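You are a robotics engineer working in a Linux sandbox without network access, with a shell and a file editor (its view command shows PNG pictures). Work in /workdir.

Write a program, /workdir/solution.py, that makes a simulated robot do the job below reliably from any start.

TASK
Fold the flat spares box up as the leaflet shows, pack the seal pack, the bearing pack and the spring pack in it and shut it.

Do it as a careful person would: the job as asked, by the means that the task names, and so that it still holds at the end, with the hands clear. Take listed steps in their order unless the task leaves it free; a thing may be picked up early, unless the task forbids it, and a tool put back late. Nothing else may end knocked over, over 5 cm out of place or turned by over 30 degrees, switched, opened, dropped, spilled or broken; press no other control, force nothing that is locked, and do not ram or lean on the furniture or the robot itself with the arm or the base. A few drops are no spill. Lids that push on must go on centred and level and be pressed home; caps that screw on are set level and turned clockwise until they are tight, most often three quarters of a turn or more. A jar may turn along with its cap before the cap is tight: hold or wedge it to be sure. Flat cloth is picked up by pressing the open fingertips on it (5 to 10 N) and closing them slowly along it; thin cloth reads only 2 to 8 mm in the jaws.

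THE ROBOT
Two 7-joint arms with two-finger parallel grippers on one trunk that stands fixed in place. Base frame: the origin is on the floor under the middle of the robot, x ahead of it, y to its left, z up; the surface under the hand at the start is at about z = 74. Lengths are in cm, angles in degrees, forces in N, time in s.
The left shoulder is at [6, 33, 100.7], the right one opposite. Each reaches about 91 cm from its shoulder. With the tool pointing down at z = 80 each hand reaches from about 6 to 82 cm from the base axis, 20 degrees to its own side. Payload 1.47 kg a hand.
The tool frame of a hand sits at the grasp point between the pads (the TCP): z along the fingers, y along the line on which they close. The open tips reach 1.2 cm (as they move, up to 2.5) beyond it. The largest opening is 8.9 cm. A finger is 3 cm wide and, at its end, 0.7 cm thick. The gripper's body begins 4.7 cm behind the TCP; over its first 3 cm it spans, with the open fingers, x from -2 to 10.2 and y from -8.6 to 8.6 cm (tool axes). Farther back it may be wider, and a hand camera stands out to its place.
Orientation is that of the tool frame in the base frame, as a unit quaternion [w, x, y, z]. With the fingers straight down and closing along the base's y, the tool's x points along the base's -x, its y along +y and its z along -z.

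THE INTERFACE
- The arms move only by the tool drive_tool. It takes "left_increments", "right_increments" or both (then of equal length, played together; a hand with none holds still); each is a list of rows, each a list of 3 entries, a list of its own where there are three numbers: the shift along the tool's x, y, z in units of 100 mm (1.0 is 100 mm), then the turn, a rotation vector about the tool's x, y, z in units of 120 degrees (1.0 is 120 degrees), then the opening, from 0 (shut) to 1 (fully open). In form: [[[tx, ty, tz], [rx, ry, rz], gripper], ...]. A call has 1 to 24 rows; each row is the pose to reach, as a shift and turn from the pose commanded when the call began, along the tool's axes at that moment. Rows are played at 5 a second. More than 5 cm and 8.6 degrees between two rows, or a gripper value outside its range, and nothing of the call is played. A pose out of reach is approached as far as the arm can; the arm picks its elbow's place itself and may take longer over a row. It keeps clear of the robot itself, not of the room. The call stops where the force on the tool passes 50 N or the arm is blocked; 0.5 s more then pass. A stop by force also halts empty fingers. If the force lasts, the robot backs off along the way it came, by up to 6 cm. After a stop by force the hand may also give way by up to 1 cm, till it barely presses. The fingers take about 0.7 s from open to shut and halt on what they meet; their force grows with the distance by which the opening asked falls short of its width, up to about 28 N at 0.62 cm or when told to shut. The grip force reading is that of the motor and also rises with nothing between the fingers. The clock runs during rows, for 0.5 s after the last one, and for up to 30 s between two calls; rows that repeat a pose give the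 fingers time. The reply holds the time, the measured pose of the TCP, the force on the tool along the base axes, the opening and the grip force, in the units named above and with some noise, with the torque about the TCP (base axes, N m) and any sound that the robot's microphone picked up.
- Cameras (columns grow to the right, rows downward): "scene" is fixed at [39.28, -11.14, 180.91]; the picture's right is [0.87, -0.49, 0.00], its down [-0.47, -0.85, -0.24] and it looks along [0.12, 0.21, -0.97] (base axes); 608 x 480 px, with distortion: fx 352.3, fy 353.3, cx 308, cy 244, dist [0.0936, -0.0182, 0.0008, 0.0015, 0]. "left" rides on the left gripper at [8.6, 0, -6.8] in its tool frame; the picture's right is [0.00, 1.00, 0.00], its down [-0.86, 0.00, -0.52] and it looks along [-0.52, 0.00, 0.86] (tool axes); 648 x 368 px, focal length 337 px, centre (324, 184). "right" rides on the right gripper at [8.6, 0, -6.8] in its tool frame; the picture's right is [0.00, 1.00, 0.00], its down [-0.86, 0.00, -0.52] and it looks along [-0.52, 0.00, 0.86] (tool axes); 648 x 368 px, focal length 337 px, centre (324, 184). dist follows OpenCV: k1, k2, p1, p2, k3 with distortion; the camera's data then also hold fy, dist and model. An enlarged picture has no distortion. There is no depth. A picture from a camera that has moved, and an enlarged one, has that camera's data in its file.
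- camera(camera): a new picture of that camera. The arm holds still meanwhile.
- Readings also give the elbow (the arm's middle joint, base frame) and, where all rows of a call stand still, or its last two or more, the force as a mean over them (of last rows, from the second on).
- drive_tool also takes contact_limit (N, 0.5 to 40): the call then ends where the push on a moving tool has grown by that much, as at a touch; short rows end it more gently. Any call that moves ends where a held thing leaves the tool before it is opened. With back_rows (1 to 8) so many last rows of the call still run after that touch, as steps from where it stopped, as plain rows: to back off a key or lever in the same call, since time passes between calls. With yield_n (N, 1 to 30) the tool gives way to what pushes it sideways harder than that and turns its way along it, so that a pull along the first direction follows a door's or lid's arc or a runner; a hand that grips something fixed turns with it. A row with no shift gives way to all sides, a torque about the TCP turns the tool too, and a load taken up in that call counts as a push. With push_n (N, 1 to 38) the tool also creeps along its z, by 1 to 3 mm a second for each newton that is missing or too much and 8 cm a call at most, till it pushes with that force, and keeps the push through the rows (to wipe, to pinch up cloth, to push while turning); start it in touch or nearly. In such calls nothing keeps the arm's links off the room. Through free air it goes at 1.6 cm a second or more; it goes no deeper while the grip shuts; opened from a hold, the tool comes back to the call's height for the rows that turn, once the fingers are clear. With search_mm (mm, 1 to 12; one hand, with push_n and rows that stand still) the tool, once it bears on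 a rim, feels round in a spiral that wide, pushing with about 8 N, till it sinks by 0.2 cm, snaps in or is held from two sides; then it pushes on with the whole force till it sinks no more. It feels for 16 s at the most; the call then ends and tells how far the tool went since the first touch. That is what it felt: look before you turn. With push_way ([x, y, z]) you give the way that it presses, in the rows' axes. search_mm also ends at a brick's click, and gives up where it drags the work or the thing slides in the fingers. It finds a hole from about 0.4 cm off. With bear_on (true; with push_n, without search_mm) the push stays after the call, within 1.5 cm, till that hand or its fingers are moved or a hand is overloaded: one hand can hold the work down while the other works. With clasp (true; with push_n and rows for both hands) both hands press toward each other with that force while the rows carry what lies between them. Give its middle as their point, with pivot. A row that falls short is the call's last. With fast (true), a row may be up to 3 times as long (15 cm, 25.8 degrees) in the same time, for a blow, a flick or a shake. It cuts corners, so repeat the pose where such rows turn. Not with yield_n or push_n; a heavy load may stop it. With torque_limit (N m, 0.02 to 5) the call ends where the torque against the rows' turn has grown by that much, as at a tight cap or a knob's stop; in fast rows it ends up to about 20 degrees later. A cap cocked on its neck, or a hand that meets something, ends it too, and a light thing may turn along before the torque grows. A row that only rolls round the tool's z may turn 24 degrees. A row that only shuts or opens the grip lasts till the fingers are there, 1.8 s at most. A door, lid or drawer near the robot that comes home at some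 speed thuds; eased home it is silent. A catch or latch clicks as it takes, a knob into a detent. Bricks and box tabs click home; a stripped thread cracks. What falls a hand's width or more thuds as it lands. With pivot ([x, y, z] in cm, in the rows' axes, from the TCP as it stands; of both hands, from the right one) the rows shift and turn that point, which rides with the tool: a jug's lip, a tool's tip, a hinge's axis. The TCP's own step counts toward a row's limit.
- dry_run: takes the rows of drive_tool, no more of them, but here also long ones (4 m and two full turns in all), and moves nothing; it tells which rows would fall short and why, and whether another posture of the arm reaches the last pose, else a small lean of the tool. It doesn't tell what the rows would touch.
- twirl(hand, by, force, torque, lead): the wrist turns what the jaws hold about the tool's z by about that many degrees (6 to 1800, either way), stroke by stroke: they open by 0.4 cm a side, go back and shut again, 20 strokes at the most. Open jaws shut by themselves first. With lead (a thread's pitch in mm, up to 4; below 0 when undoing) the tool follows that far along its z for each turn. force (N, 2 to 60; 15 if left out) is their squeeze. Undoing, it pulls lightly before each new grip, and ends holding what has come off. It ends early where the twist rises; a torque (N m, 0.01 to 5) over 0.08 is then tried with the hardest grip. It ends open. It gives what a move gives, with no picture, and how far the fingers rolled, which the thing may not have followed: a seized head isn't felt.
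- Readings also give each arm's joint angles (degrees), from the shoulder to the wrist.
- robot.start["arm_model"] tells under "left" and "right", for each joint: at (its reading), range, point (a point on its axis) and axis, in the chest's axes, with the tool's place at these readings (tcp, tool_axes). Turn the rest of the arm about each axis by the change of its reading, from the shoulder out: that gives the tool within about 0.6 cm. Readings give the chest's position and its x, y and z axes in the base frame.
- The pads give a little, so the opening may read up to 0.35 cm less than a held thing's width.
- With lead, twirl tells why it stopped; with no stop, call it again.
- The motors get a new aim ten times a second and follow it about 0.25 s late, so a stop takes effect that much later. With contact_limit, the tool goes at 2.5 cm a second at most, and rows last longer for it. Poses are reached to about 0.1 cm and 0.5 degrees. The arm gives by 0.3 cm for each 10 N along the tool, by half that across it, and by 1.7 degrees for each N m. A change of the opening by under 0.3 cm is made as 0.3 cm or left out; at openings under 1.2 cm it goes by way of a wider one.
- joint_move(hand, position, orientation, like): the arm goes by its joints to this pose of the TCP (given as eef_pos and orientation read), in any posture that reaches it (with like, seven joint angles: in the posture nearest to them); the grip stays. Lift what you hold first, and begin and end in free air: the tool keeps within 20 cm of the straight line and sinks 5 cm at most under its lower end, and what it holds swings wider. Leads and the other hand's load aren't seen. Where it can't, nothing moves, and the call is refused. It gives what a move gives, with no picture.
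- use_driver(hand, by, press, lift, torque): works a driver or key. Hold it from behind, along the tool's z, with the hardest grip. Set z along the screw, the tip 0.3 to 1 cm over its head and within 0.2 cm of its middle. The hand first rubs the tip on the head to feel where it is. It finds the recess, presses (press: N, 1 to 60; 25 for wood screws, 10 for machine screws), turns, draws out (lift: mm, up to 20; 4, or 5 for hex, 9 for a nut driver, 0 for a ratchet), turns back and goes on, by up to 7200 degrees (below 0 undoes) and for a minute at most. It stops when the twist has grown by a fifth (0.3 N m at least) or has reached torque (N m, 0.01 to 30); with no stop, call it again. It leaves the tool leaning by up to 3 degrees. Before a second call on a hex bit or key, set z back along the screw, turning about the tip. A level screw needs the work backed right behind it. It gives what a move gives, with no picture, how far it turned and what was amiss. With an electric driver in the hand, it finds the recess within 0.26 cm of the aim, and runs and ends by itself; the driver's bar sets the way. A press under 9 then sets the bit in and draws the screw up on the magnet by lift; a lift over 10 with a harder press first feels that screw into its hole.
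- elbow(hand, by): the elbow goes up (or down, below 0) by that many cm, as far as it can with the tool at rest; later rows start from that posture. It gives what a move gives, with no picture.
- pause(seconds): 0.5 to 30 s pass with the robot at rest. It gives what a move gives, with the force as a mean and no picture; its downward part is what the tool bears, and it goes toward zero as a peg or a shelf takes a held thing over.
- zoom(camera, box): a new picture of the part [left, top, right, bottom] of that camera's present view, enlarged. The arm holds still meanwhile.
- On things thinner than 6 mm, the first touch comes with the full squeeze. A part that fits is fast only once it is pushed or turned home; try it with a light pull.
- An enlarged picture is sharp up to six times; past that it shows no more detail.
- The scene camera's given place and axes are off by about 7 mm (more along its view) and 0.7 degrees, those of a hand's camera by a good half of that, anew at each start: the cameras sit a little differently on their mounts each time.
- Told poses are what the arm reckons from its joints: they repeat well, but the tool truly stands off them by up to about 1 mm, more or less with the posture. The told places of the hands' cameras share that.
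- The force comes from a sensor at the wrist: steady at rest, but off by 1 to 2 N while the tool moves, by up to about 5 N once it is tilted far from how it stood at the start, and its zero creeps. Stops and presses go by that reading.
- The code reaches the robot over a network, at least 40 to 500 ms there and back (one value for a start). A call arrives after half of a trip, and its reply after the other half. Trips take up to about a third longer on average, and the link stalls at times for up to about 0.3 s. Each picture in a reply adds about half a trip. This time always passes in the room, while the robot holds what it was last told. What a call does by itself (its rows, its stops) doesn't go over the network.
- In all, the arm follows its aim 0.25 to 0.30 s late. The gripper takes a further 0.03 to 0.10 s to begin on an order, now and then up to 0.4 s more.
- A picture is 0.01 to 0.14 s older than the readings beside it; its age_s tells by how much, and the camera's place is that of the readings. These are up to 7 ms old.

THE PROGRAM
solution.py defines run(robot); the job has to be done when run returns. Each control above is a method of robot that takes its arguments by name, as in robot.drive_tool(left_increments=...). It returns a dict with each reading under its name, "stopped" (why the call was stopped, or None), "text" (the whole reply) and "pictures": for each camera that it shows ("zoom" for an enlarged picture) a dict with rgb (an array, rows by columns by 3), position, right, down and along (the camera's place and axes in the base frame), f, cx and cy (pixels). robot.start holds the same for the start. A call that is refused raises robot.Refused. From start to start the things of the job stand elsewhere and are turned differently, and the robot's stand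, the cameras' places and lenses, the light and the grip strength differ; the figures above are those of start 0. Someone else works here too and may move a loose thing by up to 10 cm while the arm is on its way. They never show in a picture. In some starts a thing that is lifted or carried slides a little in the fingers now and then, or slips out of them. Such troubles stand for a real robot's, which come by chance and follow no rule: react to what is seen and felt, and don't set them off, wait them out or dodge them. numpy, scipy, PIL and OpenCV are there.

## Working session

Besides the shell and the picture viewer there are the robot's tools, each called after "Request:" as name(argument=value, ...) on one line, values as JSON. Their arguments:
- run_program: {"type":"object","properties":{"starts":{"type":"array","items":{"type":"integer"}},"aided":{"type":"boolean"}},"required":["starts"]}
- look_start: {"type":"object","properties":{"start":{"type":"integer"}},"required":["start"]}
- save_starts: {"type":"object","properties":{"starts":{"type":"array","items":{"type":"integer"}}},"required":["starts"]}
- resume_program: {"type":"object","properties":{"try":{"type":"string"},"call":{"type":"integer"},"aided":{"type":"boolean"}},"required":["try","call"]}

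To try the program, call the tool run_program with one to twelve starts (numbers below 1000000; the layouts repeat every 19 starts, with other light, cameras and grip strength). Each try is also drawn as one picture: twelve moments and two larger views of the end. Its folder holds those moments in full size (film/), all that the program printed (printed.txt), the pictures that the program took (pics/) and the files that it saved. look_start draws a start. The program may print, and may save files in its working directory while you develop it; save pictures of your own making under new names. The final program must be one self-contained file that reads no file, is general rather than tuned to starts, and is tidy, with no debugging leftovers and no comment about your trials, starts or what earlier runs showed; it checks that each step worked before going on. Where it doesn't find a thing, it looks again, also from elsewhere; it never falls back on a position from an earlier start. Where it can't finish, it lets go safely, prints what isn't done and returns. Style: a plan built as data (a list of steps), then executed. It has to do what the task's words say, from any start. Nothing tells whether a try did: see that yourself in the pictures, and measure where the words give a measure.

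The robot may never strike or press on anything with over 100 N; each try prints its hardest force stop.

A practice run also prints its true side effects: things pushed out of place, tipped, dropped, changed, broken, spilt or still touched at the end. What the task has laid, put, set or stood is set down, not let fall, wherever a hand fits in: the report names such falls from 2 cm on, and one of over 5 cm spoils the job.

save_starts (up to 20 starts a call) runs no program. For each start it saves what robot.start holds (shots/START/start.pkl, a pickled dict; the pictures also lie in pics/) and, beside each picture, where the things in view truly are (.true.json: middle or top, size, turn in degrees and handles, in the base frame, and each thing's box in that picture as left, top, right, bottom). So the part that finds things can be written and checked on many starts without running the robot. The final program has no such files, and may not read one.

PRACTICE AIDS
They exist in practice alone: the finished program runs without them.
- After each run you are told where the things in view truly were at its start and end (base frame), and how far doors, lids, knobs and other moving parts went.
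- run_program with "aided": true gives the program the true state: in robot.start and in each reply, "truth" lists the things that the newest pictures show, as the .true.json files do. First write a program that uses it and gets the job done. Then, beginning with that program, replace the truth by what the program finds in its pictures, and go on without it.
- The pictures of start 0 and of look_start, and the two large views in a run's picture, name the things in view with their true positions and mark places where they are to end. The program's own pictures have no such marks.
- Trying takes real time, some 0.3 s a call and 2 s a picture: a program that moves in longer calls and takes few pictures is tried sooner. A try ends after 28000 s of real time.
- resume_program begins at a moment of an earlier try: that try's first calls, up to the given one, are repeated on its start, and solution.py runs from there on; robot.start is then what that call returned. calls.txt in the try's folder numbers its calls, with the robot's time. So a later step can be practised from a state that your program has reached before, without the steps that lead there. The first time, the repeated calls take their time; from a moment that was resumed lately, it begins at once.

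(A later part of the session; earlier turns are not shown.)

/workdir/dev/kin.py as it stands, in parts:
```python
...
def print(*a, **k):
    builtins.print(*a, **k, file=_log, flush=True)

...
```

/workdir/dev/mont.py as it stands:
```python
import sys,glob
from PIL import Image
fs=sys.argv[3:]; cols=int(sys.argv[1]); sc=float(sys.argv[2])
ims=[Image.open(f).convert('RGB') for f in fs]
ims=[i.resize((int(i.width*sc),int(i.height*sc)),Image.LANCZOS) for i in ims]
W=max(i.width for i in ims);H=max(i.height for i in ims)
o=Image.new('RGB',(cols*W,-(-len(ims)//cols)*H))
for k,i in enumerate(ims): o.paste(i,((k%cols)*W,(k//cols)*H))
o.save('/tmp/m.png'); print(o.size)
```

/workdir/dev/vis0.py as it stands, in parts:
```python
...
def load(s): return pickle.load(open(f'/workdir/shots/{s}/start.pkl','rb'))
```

```bash
/workdir/dev/lg
```

```text
runs/014_start11
  hop left [ 17.57  15.38  -0.3  115.25   0.11  49.37  62.21] [18.5, 15.5, -1.1, 115.1, 0.3, 49.6, 62.1]
  hop right [ 28.48  19.84  -0.32 108.83   0.13  51.34  73.09] [27.7, 19.8, 0.4, 108.7, -0.4, 51.5, 73.4]
    t 12.0 box [54.4, 5.1, 74.1] -93.0 0 {}
[7] pressed t=16.1 l: [55.25 17.73 76.74] err [ 0.11  0.05 -0.22] F[-2.3  1.7  7. ] g0.0 r: [53.63 -7.32 76.74] err [-0.03  0.16 -0.22] F[-2.6 -1.5  5.8] g0.0
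t: 16.1
left_eef_pos: [55.25, 17.73, 76.74]
left_orientation: [0.002, 0.923, 0.384, 0.002]
left_ft_force: [-2.3, 1.7, 7.0]
left_mean force: [-1.53, 0.86, 4.17]
left_torque: [0.07, 0.07, -0.02]
left_finger_gap: 0.0
left_grasp_force: 22.0
left_joint angles: [18.2, 26.1, -1.0, 118.3, 0.9, 35.3, 61.7]
left_elbow: [22.7, 27.6, 124.7]
right_eef_pos: [53.63, -7.32, 76.74]
right_orientation: [-0.002, 0.924, -0.383, -0.001]
right_ft_force: [-2.6, -1.5, 5.8]
right_mean force: [-2.02, -1.02, 4.61]
right_torque: [-0.04, 0.01, -0.03]
right_finger_gap: 0.0
right_grasp_force: 21.9
right_joint angles: [27.8, 30.0, 0.5, 111.8, 0.0, 38.1, 73.4]
right_elbow: [22.88, -23.98, 123.49]
left joints allow a turn about the tool's z of: [280.0, -150.0]
right joints allow a turn about the tool's z of: [140.0, -280.0]
chest position: [-0.03, -0.01, 100.7]
chest axes: [[1.0, 0.0, 0.0003], [0.0, 1.0, 0.0], [-0.0003, 0.0, 1.0]]
[8] dragged t=19.3 l: [49.1  16.42 76.76] err [ 0.27 -0.04  0.02] F[2.  0.8 5.3] g0.0 r: [59.84 -6.05 76.71] err [-0.1  -0.02 -0.03] F[-2.8 -0.7  5.2] g0.0
    t 21.3 box [54.1, 5.0, 74.2] -74.0 0 {}
wanted [54.4  5.1 74. ] -63.38544921106711
    t 21.3 box [54.1, 5.0, 74.2] -74.0 0 {}
[13] pressed t=25.8 l: [50.55 17.03 76.74] err [-0.03 -0.07 -0.22] F[-1.5  0.4  3.9] g0.0 r: [57.68 -7.11 76.72] err [ 0.06 -0.01 -0.24] F[-1.8 -0.9  3.6] g0.0

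[14] dragged t=29.0 l: [57.02 17.22 76.75] err [-0.02  0.04  0.01] F[-1.7 -0.4  3. ] g0.0 r: [51.11 -7.29 76.73] err [-0.04 -0.01  0.01] F[ 1.5 -0.1  2.6] g0.0
    t 31.0 box [53.7, 5.1, 74.2] -90.0 0 {}
wanted [54.1  5.  74. ] -103.76870692594493
    t 31.0 box [53.7, 5.1, 74.2] -90.0 0 {}
[19] pressed t=36.3 l: [53.66 17.65 76.76] err [ 0.07 -0.05 -0.2 ] F[-2.7  0.7  5.9] g0.0 r: [53.72 -7.36 76.73] err [-0.09  0.14 -0.23] F[-2.1 -1.2  6.1] g0.0

[20] dragged t=39.5 l: [57.7  17.65 76.76] err [ 0.02 -0.   -0.  ] F[-2.  -0.6  5. ] g0.0 r: [57.69 -7.35 76.73] err [-0.03  0.01 -0.  ] F[-2.7  0.7  4.6] g0.0
    t 41.5 box [57.4, 5.1, 74.2] -90.0 0 {}
wanted [57.7  5.1 74. ] -89.4907211576147
    t 41.5 box [57.4, 5.1, 74.2] -90.0 0 {}
[25] pressed t=46.6 l: [66.49 17.69 76.75] err [ 0.09 -0.01 -0.21] F[-1.1 -0.5  5.2] g0.0 r: [48.39 -7.47 76.74] err [-0.01  0.03 -0.22] F[-1.9 -0.9  6.2] g0.0
t: 46.6
left_eef_pos: [66.49, 17.69, 76.75]
left_orientation: [0.002, 0.924, 0.383, 0.001]
left_ft_force: [-1.1, -0.5, 5.2]
left_mean force: [-0.96, -0.39, 3.56]
left_torque: [0.06, 0.05, -0.02]
left_finger_gap: 0.0
left_grasp_force: 22.2
left_joint angles: [15.7, 43.5, -1.9, 88.1, 1.9, 48.3, 58.1]
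left_elbow: [29.09, 26.7, 118.28]
right_eef_pos: [48.39, -7.47, 76.74]
right_orientation: [-0.002, 0.923, -0.384, 0.001]
right_ft_force: [-1.9, -0.9, 6.2]
right_mean force: [-1.38, -0.47, 3.74]
right_torque: [-0.07, 0.02, -0.01]
right_finger_gap: 0.0
right_grasp_force: 21.9
right_joint angles: [30.6, 23.1, 0.4, 123.2, -0.1, 33.3, 76.2]
right_elbow: [20.0, -24.6, 125.59]
left joints allow a turn about the tool's z of: [260.0, -140.0]
right joints allow a turn about the tool's z of: [140.0, -290.0]
chest position: [-0.02, -0.01, 100.7]
chest axes: [[1.0, 0.0, 0.0003], [0.0, 1.0, 0.0], [-0.0003, 0.0, 1.0]]
[26] dragged t=49.7 l: [59.22 20.49 76.77] err [ 0.23 -0.06  0.02] F[ 2.8 -1.5  5.6] g0.0 r: [ 55.9  -10.19  76.74] err [ 0.01  0.09 -0.  ] F[-2.5  1.2  5.1] g0.0
    t 51.7 box [56.7, 5.4, 74.2] -67.0 0 {}
wanted [57.4  5.1 74. ] -60.0
    t 51.7 box [56.7, 5.4, 74.2] -67.0 0 {}
[31] pressed t=56.8 l: [53.17 13.69 76.74] err [-0.02  0.   -0.22] F[-2.5  0.3  5.7] g0.0 r: [60.19 -2.8  76.72] err [-0.02  0.09 -0.24] F[-1.9 -0.8  5.8] g0.0

[32] dragged t=59.9 l: [53.78 14.35 76.77] err [0.   0.01 0.03] F[-1.  -0.4  4.5] g0.0 r: [51.92 -3.52 76.73] err [ 0.29 -0.08  0.01] F[ 3.3 -0.5  6.2] g0.0
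    t 61.2 box [55.5, 5.2, 74.2] -77.0 0 {}
wanted [52.7  5.4 74. ] -97.02424770593007
```

```bash
cd /workdir; ls; ls dev runs; cat dev/lib0.py; cat dev/kin.py; cat dev/sk1.py
```

```text
dev
pics
runs
shots
solution.py
start0
dev:
e1.py
e2.py
e3.py
e4.py
e5.py
e6.py
e7.py
e8.py
e9.py
kin.py
lg
lib0.py
mk.sh
mont.py
sk1.py
t1.py
vis0.py

runs:
002_start0
003_start11
004_start11
005_start11
006_start11
007_start11
008_start11
009_start11
010_start11
011_start11
012_start11
013_start11
014_start11
import math
import numpy as np
import cv2
from scipy.spatial.transform import Rotation as Rot
np.set_printoptions(precision=2, suppress=True, linewidth=200)
HANDS = ('left', 'right')
MAX_GAP = 8.9

def unit(v):
    v = np.asarray(v, float)
    return v / np.linalg.norm(v)

def turn(axis, deg):
    return Rot.from_rotvec(unit(axis) * math.radians(deg)).as_matrix()

def frame(z, y):
    z = unit(z)
    y = unit(np.asarray(y, float) - z * np.dot(y, z))
    return np.column_stack([np.cross(y, z), y, z])

DOWN = frame([0, 0, -1], [0, 1, 0])

class Pose:
    def __init__(s, p, R, g):
        s.p, s.R, s.g = np.array(p, float), np.array(R, float), float(g)
    def mix(s, o, t):
        rv = Rot.from_matrix(s.R.T @ o.R).as_rotvec()
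        return Pose(s.p + (o.p - s.p) * t, s.R @ Rot.from_rotvec(rv * t).as_matrix(), s.g + (o.g - s.g) * t)
    def gap_to(s, o):
        return np.linalg.norm(o.p - s.p), math.degrees(Rot.from_matrix(s.R.T @ o.R).magnitude())
    def moved(s, d, g=None):
        return Pose(s.p + np.asarray(d, float), s.R, s.g if g is None else g)

class Rig:
    def __init__(s, robot):
        s.robot = robot
        s.last = robot.start
        s.truth = {}
        s.note(robot.start)
        s.cmd = {h: s.measured(h) for h in HANDS}
        s.n = 0
    def note(s, r):
        if 'left_eef_pos' in r:
            s.last = r
        for t in r.get('truth') or []:
            s.truth[t['name'].replace('flat spares box ', '')] = t
    def call(s, name, **kw):
        r = getattr(s.robot, name)(**kw)
        s.n += 1
        s.note(r)
        return r
    def measured(s, h):
        r = s.last
        w, x, y, z = r[h + '_orientation']
        return Pose(r[h + '_eef_pos'], Rot.from_quat([x, y, z, w]).as_matrix(), r[h + '_finger_gap'])
    def force(s, h):
        return np.array(s.last[h + '_ft_force'])
    def sync(s, h):
        m = s.measured(h)
        s.cmd[h] = Pose(m.p, m.R, s.cmd[h].g)
    def rows(s, h, poses):
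        c = s.cmd[h]
        return [[(c.R.T @ (q.p - c.p) / 10).tolist(),
                 (np.degrees(Rot.from_matrix(c.R.T @ q.R).as_rotvec()) / 120).tolist(),
                 float(np.clip(q.g / MAX_GAP, 0, 1))] for q in poses]
    def go(s, left=None, right=None, step=4.0, ang=8.0, **kw):
        ways = {h: (w if isinstance(w, list) else [w]) for h, w in (('left', left), ('right', right)) if w is not None}
        n = max(len(w) for w in ways.values())
        path = {h: [] for h in ways}
        at = {h: s.cmd[h] for h in ways}
        for i in range(n):
            to = {h: w[min(i, len(w) - 1)] for h, w in ways.items()}
            k = max(1, *(math.ceil(max(d / step, a / ang) - 1e-6) for d, a in (at[h].gap_to(to[h]) for h in ways)))
            for h in ways:
                path[h] += [at[h].mix(to[h], (j + 1) / k) for j in range(k)]
            at = to
        total = len(next(iter(path.values())))
        for i in range(0, total, 24):
            part = {h: p[i:i + 24] for h, p in path.items()}
            r = s.call('drive_tool', **{h + '_increments': s.rows(h, p) for h, p in part.items()}, **kw)
            for h, p in part.items():
                s.cmd[h] = p[-1]
            short = [l for l in r['text'].splitlines() if 'out of reach' in l or 'short' in l]
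            if r['stopped'] or short:
                for h in part:
                    s.sync(h)
                print('   stopped:', (r['stopped'] or '')[:70], short)
                return r
        return r
    def jump(s, h, pose, like=None):
        x, y, z, w = Rot.from_matrix(pose.R).as_quat()
        kw = {} if like is None else {'like': list(map(float, like))}
        r = s.call('joint_move', hand=h, position=pose.p.tolist(), orientation=[w, x, y, z], **kw)
        s.sync(h)
        return r
    def show(s, tag=''):
        r = s.last
        print(f"[{s.n}] {tag} t={r['t']}", *[f"{h[0]}: {np.array(r[h+'_eef_pos'])} err {np.array(r[h+'_eef_pos'])-s.cmd[h].p} F{s.force(h)} g{r[h+'_finger_gap']}" for h in HANDS])
    def angles(s, look=True):
        if look:
            s.call('camera', camera='scene' if look is True else look)
        b = s.truth['flat spares box']
        print('    t', s.last['t'], 'box', b['centre'], b['yaw'], b['tilt'], {''.join(w[0] for w in k.split()) if k not in ('lid',) else k: v['now'] for k, v in s.truth.items() if 'now' in v and abs(v['now']) > 0.5})
    def boxframe(s):
        b = s.truth['flat spares box']
        yaws = [b['yaw']]
        for k, off in (('front wall', 180), ('back wall', 0), ('left side', 90), ('right side', -90)):
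            if k in s.truth:
                a = s.truth[k]['axis']
                d = (math.degrees(math.atan2(a[1], a[0])) - off - b['yaw'] + 180) % 360 - 180
                if abs(d) < 1: yaws += [b['yaw'] + d] * 2
        return Box(b['centre'][:2], np.mean(yaws))

class Box:
    def __init__(s, c, yaw):
        s.c, s.yaw = np.array([c[0], c[1], 74.0]), yaw
        s.R = turn([0, 0, 1], yaw)
    def pt(s, p):
        return s.c + s.R @ np.asarray(p, float)
    def tip(s, p, z=(0, 0, -1), x=(0, 1, 0), g=0.0, at=(0, 0, 0)):
        R = s.R @ aim(z, x)
        return Pose(s.pt(p) - R @ (np.array([0, 0, reach(g)]) + at), R, g)

def reach(g):
    return float(np.interp(g, [0, 1, 2, 3, 4, 5, 6, 7, 8, 8.9], [2.46, 2.53, 2.56, 2.53, 2.46, 2.34, 2.16, 1.93, 1.62, 1.28]))


class Arm:
    def __init__(s, model, chest):
        s.at = np.array(model['at'], float)
        s.lim = np.array(model['range'], float)
        s.point = np.array(model['point'], float) + chest
        s.axis = np.array([unit(a) for a in model['axis']])
        s.tcp = np.array(model['tcp'], float) + chest
        u, _, vt = np.linalg.svd(np.array(model['tool_axes'], float).T)
        s.R0 = u @ vt
    def fk(s, q):
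        turns = Rot.from_rotvec(s.axis * np.radians(np.asarray(q) - s.at)[:, None]).as_matrix()
        R, t, pts, axes = np.eye(3), np.zeros(3), [], []
        for T, p, a in zip(turns, s.point, s.axis):
            pts.append(R @ p + t); axes.append(R @ a)
            t = t + R @ (p - T @ p); R = R @ T
        return R @ s.tcp + t, R @ s.R0, np.array(pts), np.array(axes)
    def ik(s, pose, q0, rest=None, iters=60):
        q = np.array(q0, float)
        for _ in range(iters):
            p, R, pts, axes = s.fk(q)
            e = np.r_[(pose.p - p) / 30, Rot.from_matrix(pose.R @ R.T).as_rotvec()]
            J = np.vstack([np.cross(axes, p - pts).T / 30, axes.T])
            Ji = J.T @ np.linalg.inv(J @ J.T + 1e-4 * np.eye(6))
            dq = Ji @ e
            if rest is not None:
                want = np.radians(rest - q) * np.array([0, 0, 1, 0, 0.3, 0, 0])
                dq += 0.3 * (want - Ji @ (J @ want))
            big = np.abs(dq).max()
            q = np.clip(q + np.degrees(dq) * min(1, 0.3 / (big + 1e-9)), s.lim[:, 0] + 2, s.lim[:, 1] - 2)
            if big < 1e-3:
                break
        return q, np.linalg.norm(e[:3]) * 30 + np.degrees(np.linalg.norm(e[3:])) * 0.3
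    def posture(s, pose):
        d = pose.p - pose.R[:, 2] * 25 - s.point[0]
        head = math.degrees(math.atan2(d[1], d[0])) * s.axis[0][2]
        best = None
        for q7 in (-120, 0, 120):
            q, err = s.ik(pose, [head, 10, 0, 90, 0, 70, q7], rest=np.zeros(7))
            cost = err * 100 + abs(q[6]) * 0.3 + abs(q[4]) + abs(q[2])
            if best is None or cost < best[0]:
                best = cost, q, err
        return best[1], best[2]

def aim(z, x):
    z = unit(z)
    x = unit(np.asarray(x, float) - z * np.dot(x, z))
    return np.column_stack([x, np.cross(z, x), z])

def lean(deg, toward):
    t = unit([toward[0], toward[1], 0])
    return t * math.sin(math.radians(deg)) + np.array([0, 0, -math.cos(math.radians(deg))])

def setup(robot):
    g = Rig(robot)
    g.arm = {h: Arm(robot.start['arm_model'][h], np.array(robot.start['chest position'])) for h in HANDS} if 'arm_model' in robot.start else None
    return g

def hop(g, h, pose):
    q, err = g.arm[h].posture(pose)
    g.jump(h, pose, like=q)
    print('  hop', h, q, g.last[h + '_joint angles'])
    if abs(g.cmd[h].g - pose.g) > 0.2:
        g.go(**{h: pose})

import builtins
_log = open('log.txt', 'w')
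def print(*a, **k):
    builtins.print(*a, **k, file=_log, flush=True)

def bear(g, h, n=12, rows=5):
    r = g.go(**{h: [g.cmd[h]] * rows}, push_n=n, bear_on=True)
    return r

SGN = {'left': -1, 'right': 1}
def other(h): return 'left' if h == 'right' else 'right'
def meanF(g, h): return np.array(g.last.get(h + '_mean force', g.force(h)))
def tipin(g, B, h, at=(0,0,0)):
    m = g.measured(h)
    return B.R.T @ (m.p + m.R @ (np.array(at, float) + [0, 0, reach(g.cmd[h].g)]) - B.c)

def hold(g, B, h, X, Y, n=28, tilt=18, up=9):
    s = SGN[h]
    z = lean(tilt, [-s, 0, 0]); x = [s, 0, 0]
    at = (1.5, 0, 0)
    c = tipin(g, B, h)
    g.go(**{h: [g.cmd[h].moved([0, 0, max(0, up - c[2])]), B.tip([X, Y, up], z=z, x=x, at=at), B.tip([X, Y, 0.6], z=z, x=x, at=at)]})
    bear(g, h, n, rows=6)

def free(g, B, h, up=9):
    g.sync(h)
    g.go(**{h: g.measured(h).moved([0, 0, up], g=0)})
    g.sync(h)

def lift_flap(g, B, h, hinge, out, L, over, pre=1.3, r_over=3.6):
    hinge, out = np.array([*hinge, 0.0]), np.array([*out, 0.0])
    at = np.array([-1.5, 0, 0])
    T = lambda d, z: B.tip(hinge + out * d + [0, 0, z], x=out, at=at)
    def arc(th, r, off=0):
        t = math.radians(th)
        return T(r * math.cos(t) + off * math.sin(t), r * math.sin(t) - off * math.cos(t))
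    def rep(tag):
        p = tipin(g, B, h, at) - hinge; F = B.R.T @ meanF(g, h)
        print(f'  {tag}: d {p@out:.2f} z {p[2]:.2f} Fout {F@out:.1f} Fz {F[2]:.1f}')
    c = tipin(g, B, h)
    g.go(**{h: [g.cmd[h].moved([0, 0, max(0, 9 - c[2])]), T(L + 1, 9), T(L + 1, 1)]})
    g.go(**{h: [T(L + 0.6, -0.05)] + [arc(0, L - pre)] * 3}, step=0.5); rep('pre')
    k = L / (L - pre)
    way = lambda t: T(L * math.cos(math.radians(t)) - pre * math.cos(math.radians(t)), L * math.sin(math.radians(t)) - pre * math.sin(math.radians(t)) * 0.5)
    g.go(**{h: [way(t) for t in (1.5, 3, 5, 8, 11, 15, 20, 20, 20)]}); rep('20')
    g.go(**{h: [way(t) for t in (25, 31, 38, 46, 54, 62, 62, 62)]}); rep('62')
    g.angles()
    g.go(**{h: [arc(55, L + 0.3), T(L + 0.8, 2.0), T(L + 0.8, 0.6)]}); g.angles()
    g.go(**{h: [T(1.2, 0.8), T(0.3, r_over * 0.8), arc(100, r_over, 0.15)]}, step=0.8)
    for o in np.atleast_1d(over):
        g.go(**{h: [arc(o, r_over, 0.15)] * 4}, step=0.8); rep('over'); g.angles()
        g.go(**{h: [arc(100, r_over, 0.15), T(1.5, r_over * 0.8)]}, step=1.0); g.angles()

def fold_ear(g, B, h, sx, sy, over, r=4.0):
    H = np.array([sx * 10.15, sy * 6.06, 0])
    def P(a, z=1.3, extra=0):
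        t = math.radians(a)
        d = np.array([-sx * math.sin(t), sy * math.cos(t), 0]); n = np.array([sx * math.cos(t), sy * math.sin(t), 0])
        corner = np.array([1.25 * np.sign(n[0] + 1e-6 * sx), 1.5 * sy, 0])
        return B.tip(H + d * r + n * (0.14 + extra) + np.array([1.25*sx*np.clip(3*math.cos(t),-1,1), 1.5*sy, 0]) + [0, 0, z], x=[0, 1, 0])
    c = tipin(g, B, h)
    g.go(**{h: [g.cmd[h].moved([0, 0, max(0, 7 - c[2])]), P(0, 7, 1.5), P(0, 1.3, 1.5)]})
    g.go(**{h: [P(a) for a in np.linspace(0, over, 12)] + [P(over)] * 2}, step=1.0)
    print('  ear', sx, sy, B.R.T @ meanF(g, h)); g.angles()
    g.go(**{h: [P(over - 15), P(over - 32), P(over - 32, 7)]}); g.angles()
```

View /workdir/start0/pics/000_scene.png

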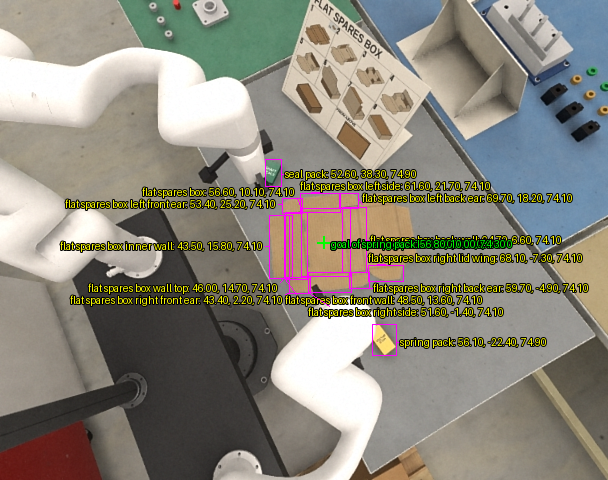

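```bash
cd /workdir; ls runs/002_start0 runs/002_start0/pics runs/003_start11/pics pics | head -80; cat dev/e9.py; ./dev/lg | tail -60; cat shots/11/pics/*scene.true.json | head -c 6000
```

```text
pics:

runs/002_start0:
calls.txt
film
film.png
pics
printed.txt
solution.py

runs/002_start0/pics:
000_left.json
000_left.png
000_right.json
000_right.png
000_scene.json
000_scene.png
001_zoom.json
001_zoom.png
002_zoom.json
002_zoom.png
003_zoom.json
003_zoom.png
004_zoom.json
004_zoom.png
005_zoom.json
005_zoom.png
006_zoom.json
006_zoom.png

runs/003_start11/pics:
000_left.json
000_left.png
000_right.json
000_right.png
000_scene.json
000_scene.png
004_right.json
004_right.png
006_right.json
006_right.png
009_right.json
009_right.png
011_right.json
011_right.png
def run(robot):
    g = setup(robot)
    B = g.boxframe()
    def P(h, B, X, Y, z):
        p = B.pt([X,Y,z]); s=SGN[h]
        R = aim([0,0,-1],[1,-s*1.0,0])
        return Pose(p - R[:,2]*reach(0), R, 0)
    hop(g,'left',P('left',B,-12.6,0,10)); hop(g,'right',P('right',B,12.6,0,10))
    def stroke(pts, d, a, n, step=1.5):
        g.angles(); B=g.boxframe()
        g.go(**{h:[g.cmd[h].moved([0,0,2]),P(h,B,*pts[h],4),P(h,B,*pts[h],0.5)] for h in HANDS})
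        g.go(**{h:[g.cmd[h]]*4 for h in HANDS}, push_n=n)
        g.show('pressed'); print(g.last['text'] if n==5 and a==30 else '')
        Bs=[Box(B.c[:2]+np.array(d)*t,B.yaw+a*t) for t in np.linspace(0,1,12)[1:]]
        for h in HANDS: g.sync(h)
        z={h:tipin(g,B,h) for h in HANDS}
        g.go(**{h:[P(h,b,*z[h]) for b in Bs] for h in HANDS}, push_n=n)
        g.show('dragged')
        for h in HANDS: g.sync(h)
        g.go(**{h:g.cmd[h].moved([0,0,3]) for h in HANDS})
        for h in HANDS: g.sync(h)
        g.angles(); print('wanted',Bs[-1].c,Bs[-1].yaw)
    stroke({'left':(-12.6,0),'right':(12.6,0)},(0,0),30,5)
    stroke({'left':(-12.6,0),'right':(12.6,0)},(0,0),-30,3)
    stroke({'left':(-12.6,0),'right':(12.6,0)},(4,0),0,5)
    stroke({'left':(-12.6,9),'right':(12.6,-9)},(0,0),30,5)
    stroke({'left':(-9,0),'right':(9,0)},(-4,0),-30,5)
right_ft_force: [-2.6, -1.5, 5.8]
right_mean force: [-2.02, -1.02, 4.61]
right_torque: [-0.04, 0.01, -0.03]
right_finger_gap: 0.0
right_grasp_force: 21.9
right_joint angles: [27.8, 30.0, 0.5, 111.8, 0.0, 38.1, 73.4]
right_elbow: [22.88, -23.98, 123.49]
left joints allow a turn about the tool's z of: [280.0, -150.0]
right joints allow a turn about the tool's z of: [140.0, -280.0]
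chest position: [-0.03, -0.01, 100.7]
chest axes: [[1.0, 0.0, 0.0003], [0.0, 1.0, 0.0], [-0.0003, 0.0, 1.0]]
[8] dragged t=19.3 l: [49.1  16.42 76.76] err [ 0.27 -0.04  0.02] F[2.  0.8 5.3] g0.0 r: [59.84 -6.05 76.71] err [-0.1  -0.02 -0.03] F[-2.8 -0.7  5.2] g0.0
    t 21.3 box [54.1, 5.0, 74.2] -74.0 0 {}
wanted [54.4  5.1 74. ] -63.38544921106711
    t 21.3 box [54.1, 5.0, 74.2] -74.0 0 {}
[13] pressed t=25.8 l: [50.55 17.03 76.74] err [-0.03 -0.07 -0.22] F[-1.5  0.4  3.9] g0.0 r: [57.68 -7.11 76.72] err [ 0.06 -0.01 -0.24] F[-1.8 -0.9  3.6] g0.0

[14] dragged t=29.0 l: [57.02 17.22 76.75] err [-0.02  0.04  0.01] F[-1.7 -0.4  3. ] g0.0 r: [51.11 -7.29 76.73] err [-0.04 -0.01  0.01] F[ 1.5 -0.1  2.6] g0.0
    t 31.0 box [53.7, 5.1, 74.2] -90.0 0 {}
wanted [54.1  5.  74. ] -103.76870692594493
    t 31.0 box [53.7, 5.1, 74.2] -90.0 0 {}
[19] pressed t=36.3 l: [53.66 17.65 76.76] err [ 0.07 -0.05 -0.2 ] F[-2.7  0.7  5.9] g0.0 r: [53.72 -7.36 76.73] err [-0.09  0.14 -0.23] F[-2.1 -1.2  6.1] g0.0

[20] dragged t=39.5 l: [57.7  17.65 76.76] err [ 0.02 -0.   -0.  ] F[-2.  -0.6  5. ] g0.0 r: [57.69 -7.35 76.73] err [-0.03  0.01 -0.  ] F[-2.7  0.7  4.6] g0.0
    t 41.5 box [57.4, 5.1, 74.2] -90.0 0 {}
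wanted [57.7  5.1 74. ] -89.4907211576147
    t 41.5 box [57.4, 5.1, 74.2] -90.0 0 {}
[25] pressed t=46.6 l: [66.49 17.69 76.75] err [ 0.09 -0.01 -0.21] F[-1.1 -0.5  5.2] g0.0 r: [48.39 -7.47 76.74] err [-0.01  0.03 -0.22] F[-1.9 -0.9  6.2] g0.0
t: 46.6
left_eef_pos: [66.49, 17.69, 76.75]
left_orientation: [0.002, 0.924, 0.383, 0.001]
left_ft_force: [-1.1, -0.5, 5.2]
left_mean force: [-0.96, -0.39, 3.56]
left_torque: [0.06, 0.05, -0.02]
left_finger_gap: 0.0
left_grasp_force: 22.2
left_joint angles: [15.7, 43.5, -1.9, 88.1, 1.9, 48.3, 58.1]
left_elbow: [29.09, 26.7, 118.28]
right_eef_pos: [48.39, -7.47, 76.74]
right_orientation: [-0.002, 0.923, -0.384, 0.001]
right_ft_force: [-1.9, -0.9, 6.2]
right_mean force: [-1.38, -0.47, 3.74]
right_torque: [-0.07, 0.02, -0.01]
right_finger_gap: 0.0
right_grasp_force: 21.9
right_joint angles: [30.6, 23.1, 0.4, 123.2, -0.1, 33.3, 76.2]
right_elbow: [20.0, -24.6, 125.59]
left joints allow a turn about the tool's z of: [260.0, -140.0]
right joints allow a turn about the tool's z of: [140.0, -290.0]
chest position: [-0.02, -0.01, 100.7]
chest axes: [[1.0, 0.0, 0.0003], [0.0, 1.0, 0.0], [-0.0003, 0.0, 1.0]]
[26] dragged t=49.7 l: [59.22 20.49 76.77] err [ 0.23 -0.06  0.02] F[ 2.8 -1.5  5.6] g0.0 r: [ 55.9  -10.19  76.74] err [ 0.01  0.09 -0.  ] F[-2.5  1.2  5.1] g0.0
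    t 51.7 box [56.7, 5.4, 74.2] -67.0 0 {}
wanted [57.4  5.1 74. ] -60.0
    t 51.7 box [56.7, 5.4, 74.2] -67.0 0 {}
[31] pressed t=56.8 l: [53.17 13.69 76.74] err [-0.02  0.   -0.22] F[-2.5  0.3  5.7] g0.0 r: [60.19 -2.8  76.72] err [-0.02  0.09 -0.24] F[-1.9 -0.8  5.8] g0.0

[32] dragged t=59.9 l: [53.78 14.35 76.77] err [0.   0.01 0.03] F[-1.  -0.4  4.5] g0.0 r: [51.92 -3.52 76.73] err [ 0.29 -0.08  0.01] F[ 3.3 -0.5  6.2] g0.0
    t 61.2 box [55.5, 5.2, 74.2] -77.0 0 {}
wanted [52.7  5.4 74. ] -97.02424770593007
{"time_s": 0.0, "things": [{"name": "flat spares box", "centre": [54.4, 5.1, 74.1], "size": [20.3, 12.8, 0.3], "yaw": -93.0, "tilt": 0, "foot_top_z": [74.0, 74.3], "box": [256, 299, 365, 408]}, {"name": "seal pack", "centre": [58.8, 29.8, 74.9], "size": [4.6, 7.0, 1.8], "yaw": 98.0, "tilt": 0, "foot_top_z": [74.0, 75.8], "box": [234, 243, 270, 278]}, {"name": "flat spares box inside", "top": [54.6, 5.1, 74.3], "size": [17.6, 9.1], "yaw": -93.0}, {"name": "bearing pack", "centre": [60.4, -21.6, 74.9], "size": [4.8, 4.8, 1.8], "yaw": 26.0, "tilt": 0, "foot_top_z": [74.0, 75.8], "box": [408, 411, 441, 446]}, {"name": "spring pack", "centre": [72.3, -16.5, 74.9], "size": [4.0, 7.5, 1.8], "yaw": -169.0, "tilt": 0, "foot_top_z": [74.0, 75.8], "box": [423, 351, 467, 390]}, {"name": "flat spares box left front ear", "centre": [46.1, 18.1, 74.1], "handles": [[43.8, 17.3, 74.1]], "moves": "turns", "axis": [0.06, 1.0, 0.0], "pivot": [49.1, 18.0, 74.1], "now": -0.0, "shut_open": [90.0, 0.0], "box": [224, 316, 257, 347]}, {"name": "flat spares box left side", "centre": [55.1, 17.6, 74.1], "moves": "turns", "axis": [1.0, -0.06, 0.0], "pivot": [55.0, 15.2, 74.1], "now": 0.0, "shut_open": [90.0, 0.0], "box": [244, 284, 302, 332]}, {"name": "flat spares box front wall", "centre":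 [45.6, 5.6, 74.1], "moves": "turns", "axis": [0.06, 1.0, 0.0], "pivot": [48.0, 5.5, 74.1], "now": -0.0, "shut_open": [90.0, 0.0], "box": [236, 333, 316, 424]}, {"name": "flat spares box wall top", "centre": [42.9, 5.7, 74.1], "moves": "turns", "axis": [0.06, 1.0, 0.0], "pivot": [43.2, 5.7, 74.1], "now": -0.0, "shut_open": [90.0, 0.0], "box": [235, 347, 295, 424]}, {"name": "flat spares box inner wall", "centre": [40.2, 5.9, 74.1], "handles": [[38.6, 6.0, 74.1]], "moves": "turns", "axis": [0.06, 1.0, 0.0], "pivot": [42.6, 5.8, 74.1], "now": -0.0, "shut_open": [90.0, 0.0], "box": [217, 349, 293, 438]}, {"name": "flat spares box left back ear", "centre": [63.9, 17.1, 74.1], "handles": [[65.9, 16.1, 74.1]], "moves": "turns", "axis": [-0.06, -1.0, 0.0], "pivot": [61.2, 17.4, 74.1], "now": 0.0, "shut_open": [90.0, 0.0], "box": [290, 275, 321, 299]}, {"name": "flat spares box back wall", "centre": [63.2, 4.6, 74.1], "moves": "turns", "axis": [-0.06, -1.0, 0.0], "pivot": [60.8, 4.7, 74.1], "now": -0.0, "shut_open": [90.0, 0.0], "box": [303, 287, 382, 369]}, {"name": "flat spares box left lid wing", "centre": [72.4, 15.6, 74.1], "handles": [[73.6, 17.0, 74.1]], "moves": "turns", "axis": [1.0, -0.06, 0.0], "pivot": [72.1, 13.8, 74.1], "now": 0.0, "shut_open": [90.0, 0.0], "box": [322, 254, 359, 287]}, {"name": "flat spares box right front ear", "centre": [44.8, -6.9, 74.1], "handles": [[42.5, -6.4, 74.1]], "moves": "turns", "axis": [0.06, 1.0, 0.0], "pivot": [47.7, -7.2, 74.1], "now": -0.0, "shut_open": [90.0, 0.0], "box": [294, 408, 332, 441]}, {"name": "flat spares box right side", "centre": [53.7, -7.4, 74.1], "moves": "turns", "axis": [-1.0, 0.06, 0.0], "pivot": [53.9, -5.0, 74.1], "now": 0.0, "shut_open": [90.0, 0.0], "box": [317, 370, 379, 427]}, {"name": "flat spares box lid",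 "centre": [71.5, 4.2, 74.1], "moves": "turns", "axis": [-0.06, -1.0, 0.0], "pivot": [65.6, 4.5, 74.1], "now": -0.0, "shut_open": [90.0, 0.0], "box": [322, 260, 422, 354]}]}
```

```bash
cd /workdir; python3 dev/mont.py 3 1 runs/002_start0/pics/00[1-6]_zoom.png; python3 -c "
from PIL import Image
print(Image.open('/tmp/m.png').size)"
```

```text
(1824, 960)
(1824, 960)
```

View /tmp/m.png

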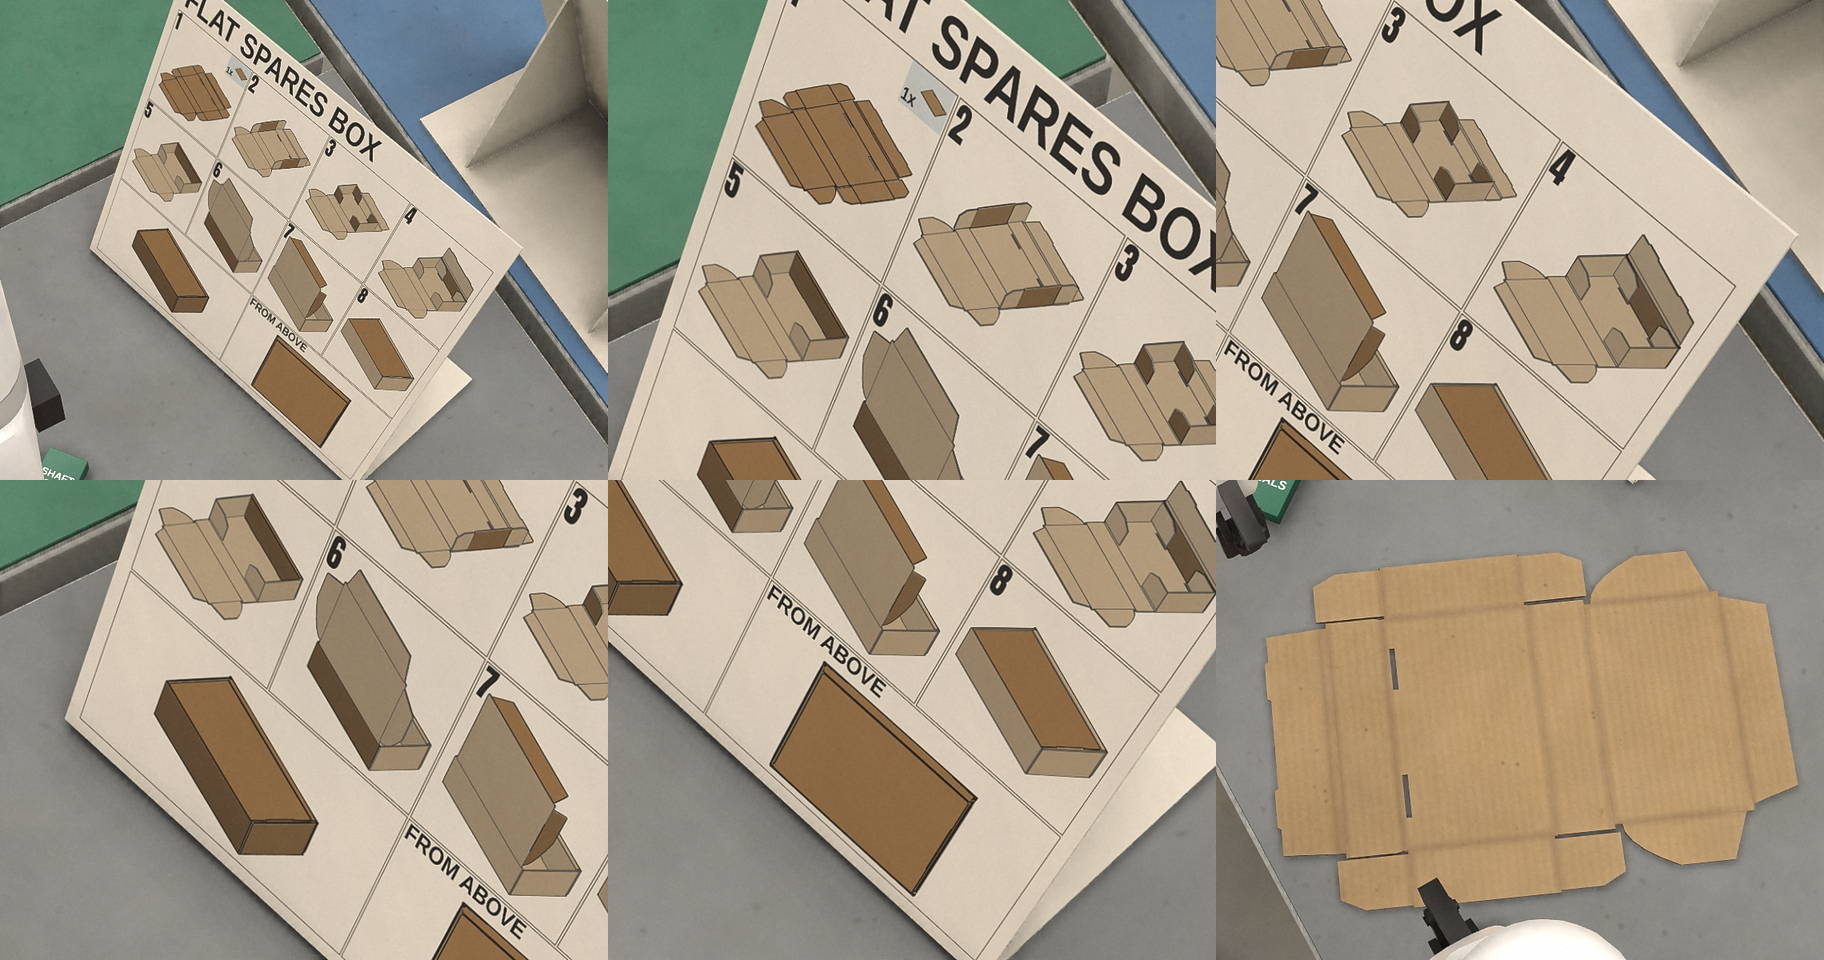

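```bash
cd /workdir; cat dev/vis0.py; cat dev/mk.sh dev/lg; python3 - <<'E'
import json,glob
for s in range(19):
    T={}
    for f in glob.glob(f'shots/{s}/pics/*.true.json'):
        for t in json.load(open(f))['things']: T[t['name']]=t
    o=[]
    for k in ('flat spares box','seal pack','bearing pack','spring pack'):
        t=T.get(k); o.append('%22s'%((t['centre'][:2],t['yaw']),) if t else ' '*22)
    print(s,*o, [k for k in T if 'spares' not in k and 'pack' not in k])
E
nproc; python3 -c "import mujoco" 
```

```text
import numpy as np, cv2, pickle, json, glob
def project(pic, P):
    P=np.asarray(P,float)-np.array(pic['position'])
    x,y,z=P@np.array(pic['right']),P@np.array(pic['down']),P@np.array(pic['along'])
    z=np.maximum(z,1e-3); x,y=x/z,y/z
    if pic.get('dist') is not None:
        k1,k2,p1,p2,k3=pic['dist']; r2=np.minimum(x*x+y*y,2.0); q=1+r2*(k1+r2*(k2+r2*k3))
        x,y=x*q+2*p1*x*y+p2*(r2+2*x*x),y*q+p1*(r2+2*y*y)+2*p2*x*y
    return np.stack([pic['cx']+pic['f']*x,pic['cy']+pic.get('fy',pic['f'])*y],-1)
def top(pic,x0,x1,y0,y1,res,z=74.0):
    X,Y=np.meshgrid(np.arange(x1,x0,-res),np.arange(y1,y0,-res),indexing='ij')
    uv=project(pic,np.stack([X,Y,np.full_like(X,z)],-1)).astype(np.float32)
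    return cv2.remap(pic['rgb'],uv[...,0]-0.5,uv[...,1]-0.5,cv2.INTER_LINEAR)
def truth(s):
    T={}
    for f in glob.glob(f'/workdir/shots/{s}/pics/*.true.json'):
        for t in json.load(open(f))['things']: T[t['name']]=t
    return T
def load(s): return pickle.load(open(f'/workdir/shots/{s}/start.pkl','rb'))
#!/bin/bash
cd /workdir/dev; cat "$@" > ../solution.py
#!/bin/bash
cd /workdir; d=$(ls -d runs/* | tail -1); echo $d; cat $(find $d -name log.txt)
0 ([56.6, 10.1], -113.0)  ([52.6, 38.3], -52.0)  ([48.0, -8.1], -16.0) ([56.1, -22.4], -174.0) []
1 ([51.3, -21.4], -93.0) ([48.0, 14.8], -129.0)   ([36.3, -6.6], 71.0) ([65.9, -40.2], 115.0) []
2  ([58.1, 18.1], 168.0) ([44.3, 39.5], -139.0) ([44.6, -15.8], -55.0)  ([43.3, -27.6], -7.0) []
3  ([60.0, -3.1], -12.0)  ([62.6, 35.1], -43.0) ([51.0, -28.3], -31.0) ([64.1, -31.3], -89.0) []
4 ([53.5, -15.4], -92.0)  ([47.8, 11.5], -27.0)  ([60.9, -40.7], 86.0)  ([77.0, -44.8], 82.0) []
5  ([57.4, -5.0], 124.0)   ([46.1, 15.2], -5.0) ([60.8, -35.2], -108.0)   ([73.5, -37.0], 8.0) []
6  ([57.3, 12.3], 155.0) ([48.7, 34.0], -121.0) ([63.1, -29.8], -178.0)  ([54.1, -24.4], 94.0) []
7   ([47.3, 8.9], -32.0) ([47.8, 41.2], -107.0)  ([38.6, -17.7], 56.0) ([56.4, -21.1], -33.0) []
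8 ([58.6, -14.8], -88.0) ([49.6, 36.9], -170.0) ([48.6, -35.7], -99.0) ([75.6, -33.5], -133.0) []
9  ([52.1, -8.7], -75.0) ([57.2, 34.2], -180.0) ([69.6, -31.3], -63.0)  ([49.2, -31.5], 35.0) []
10 ([54.8, 12.9], -120.0) ([46.0, 37.0], -168.0)    ([37.6, 1.6], 47.0) ([66.6, -14.8], 140.0) []
11   ([54.4, 5.1], -93.0)   ([58.8, 29.8], 98.0)  ([60.4, -21.6], 26.0) ([72.3, -16.5], -169.0) []
12  ([57.9, -12.9], 49.0)  ([70.8, 29.4], -94.0) ([72.1, -36.7], -119.0)  ([49.4, -32.5], 50.0) []
13   ([59.3, -1.1], 61.0)   ([60.9, 25.5], 96.0)  ([55.1, -25.0], -5.0) ([64.7, -34.4], -128.0) []
14   ([63.3, 0.6], -13.0)   ([64.6, 35.1], 55.0) ([55.0, -24.2], 179.0)  ([55.6, -35.5], 21.0) []
15 ([59.7, -4.9], -143.0) ([58.6, 27.8], -174.0)  ([55.4, -25.3], 97.0) ([46.9, -30.5], -14.0) []
16   ([51.6, 16.2], 82.0)  ([42.5, 41.0], -66.0)  ([46.4, -3.4], 140.0) ([44.4, -21.2], -146.0) []
17 ([45.2, -6.6], -100.0)   ([46.6, 21.1], 58.0)  ([47.8, -46.2], 38.0) ([44.8, -31.1], 152.0) []
18 ([53.0, -3.6], -157.0)   ([45.5, 19.9], 44.0) ([58.3, -41.7], 163.0)  ([81.3, -31.8], 82.0) []
2
```

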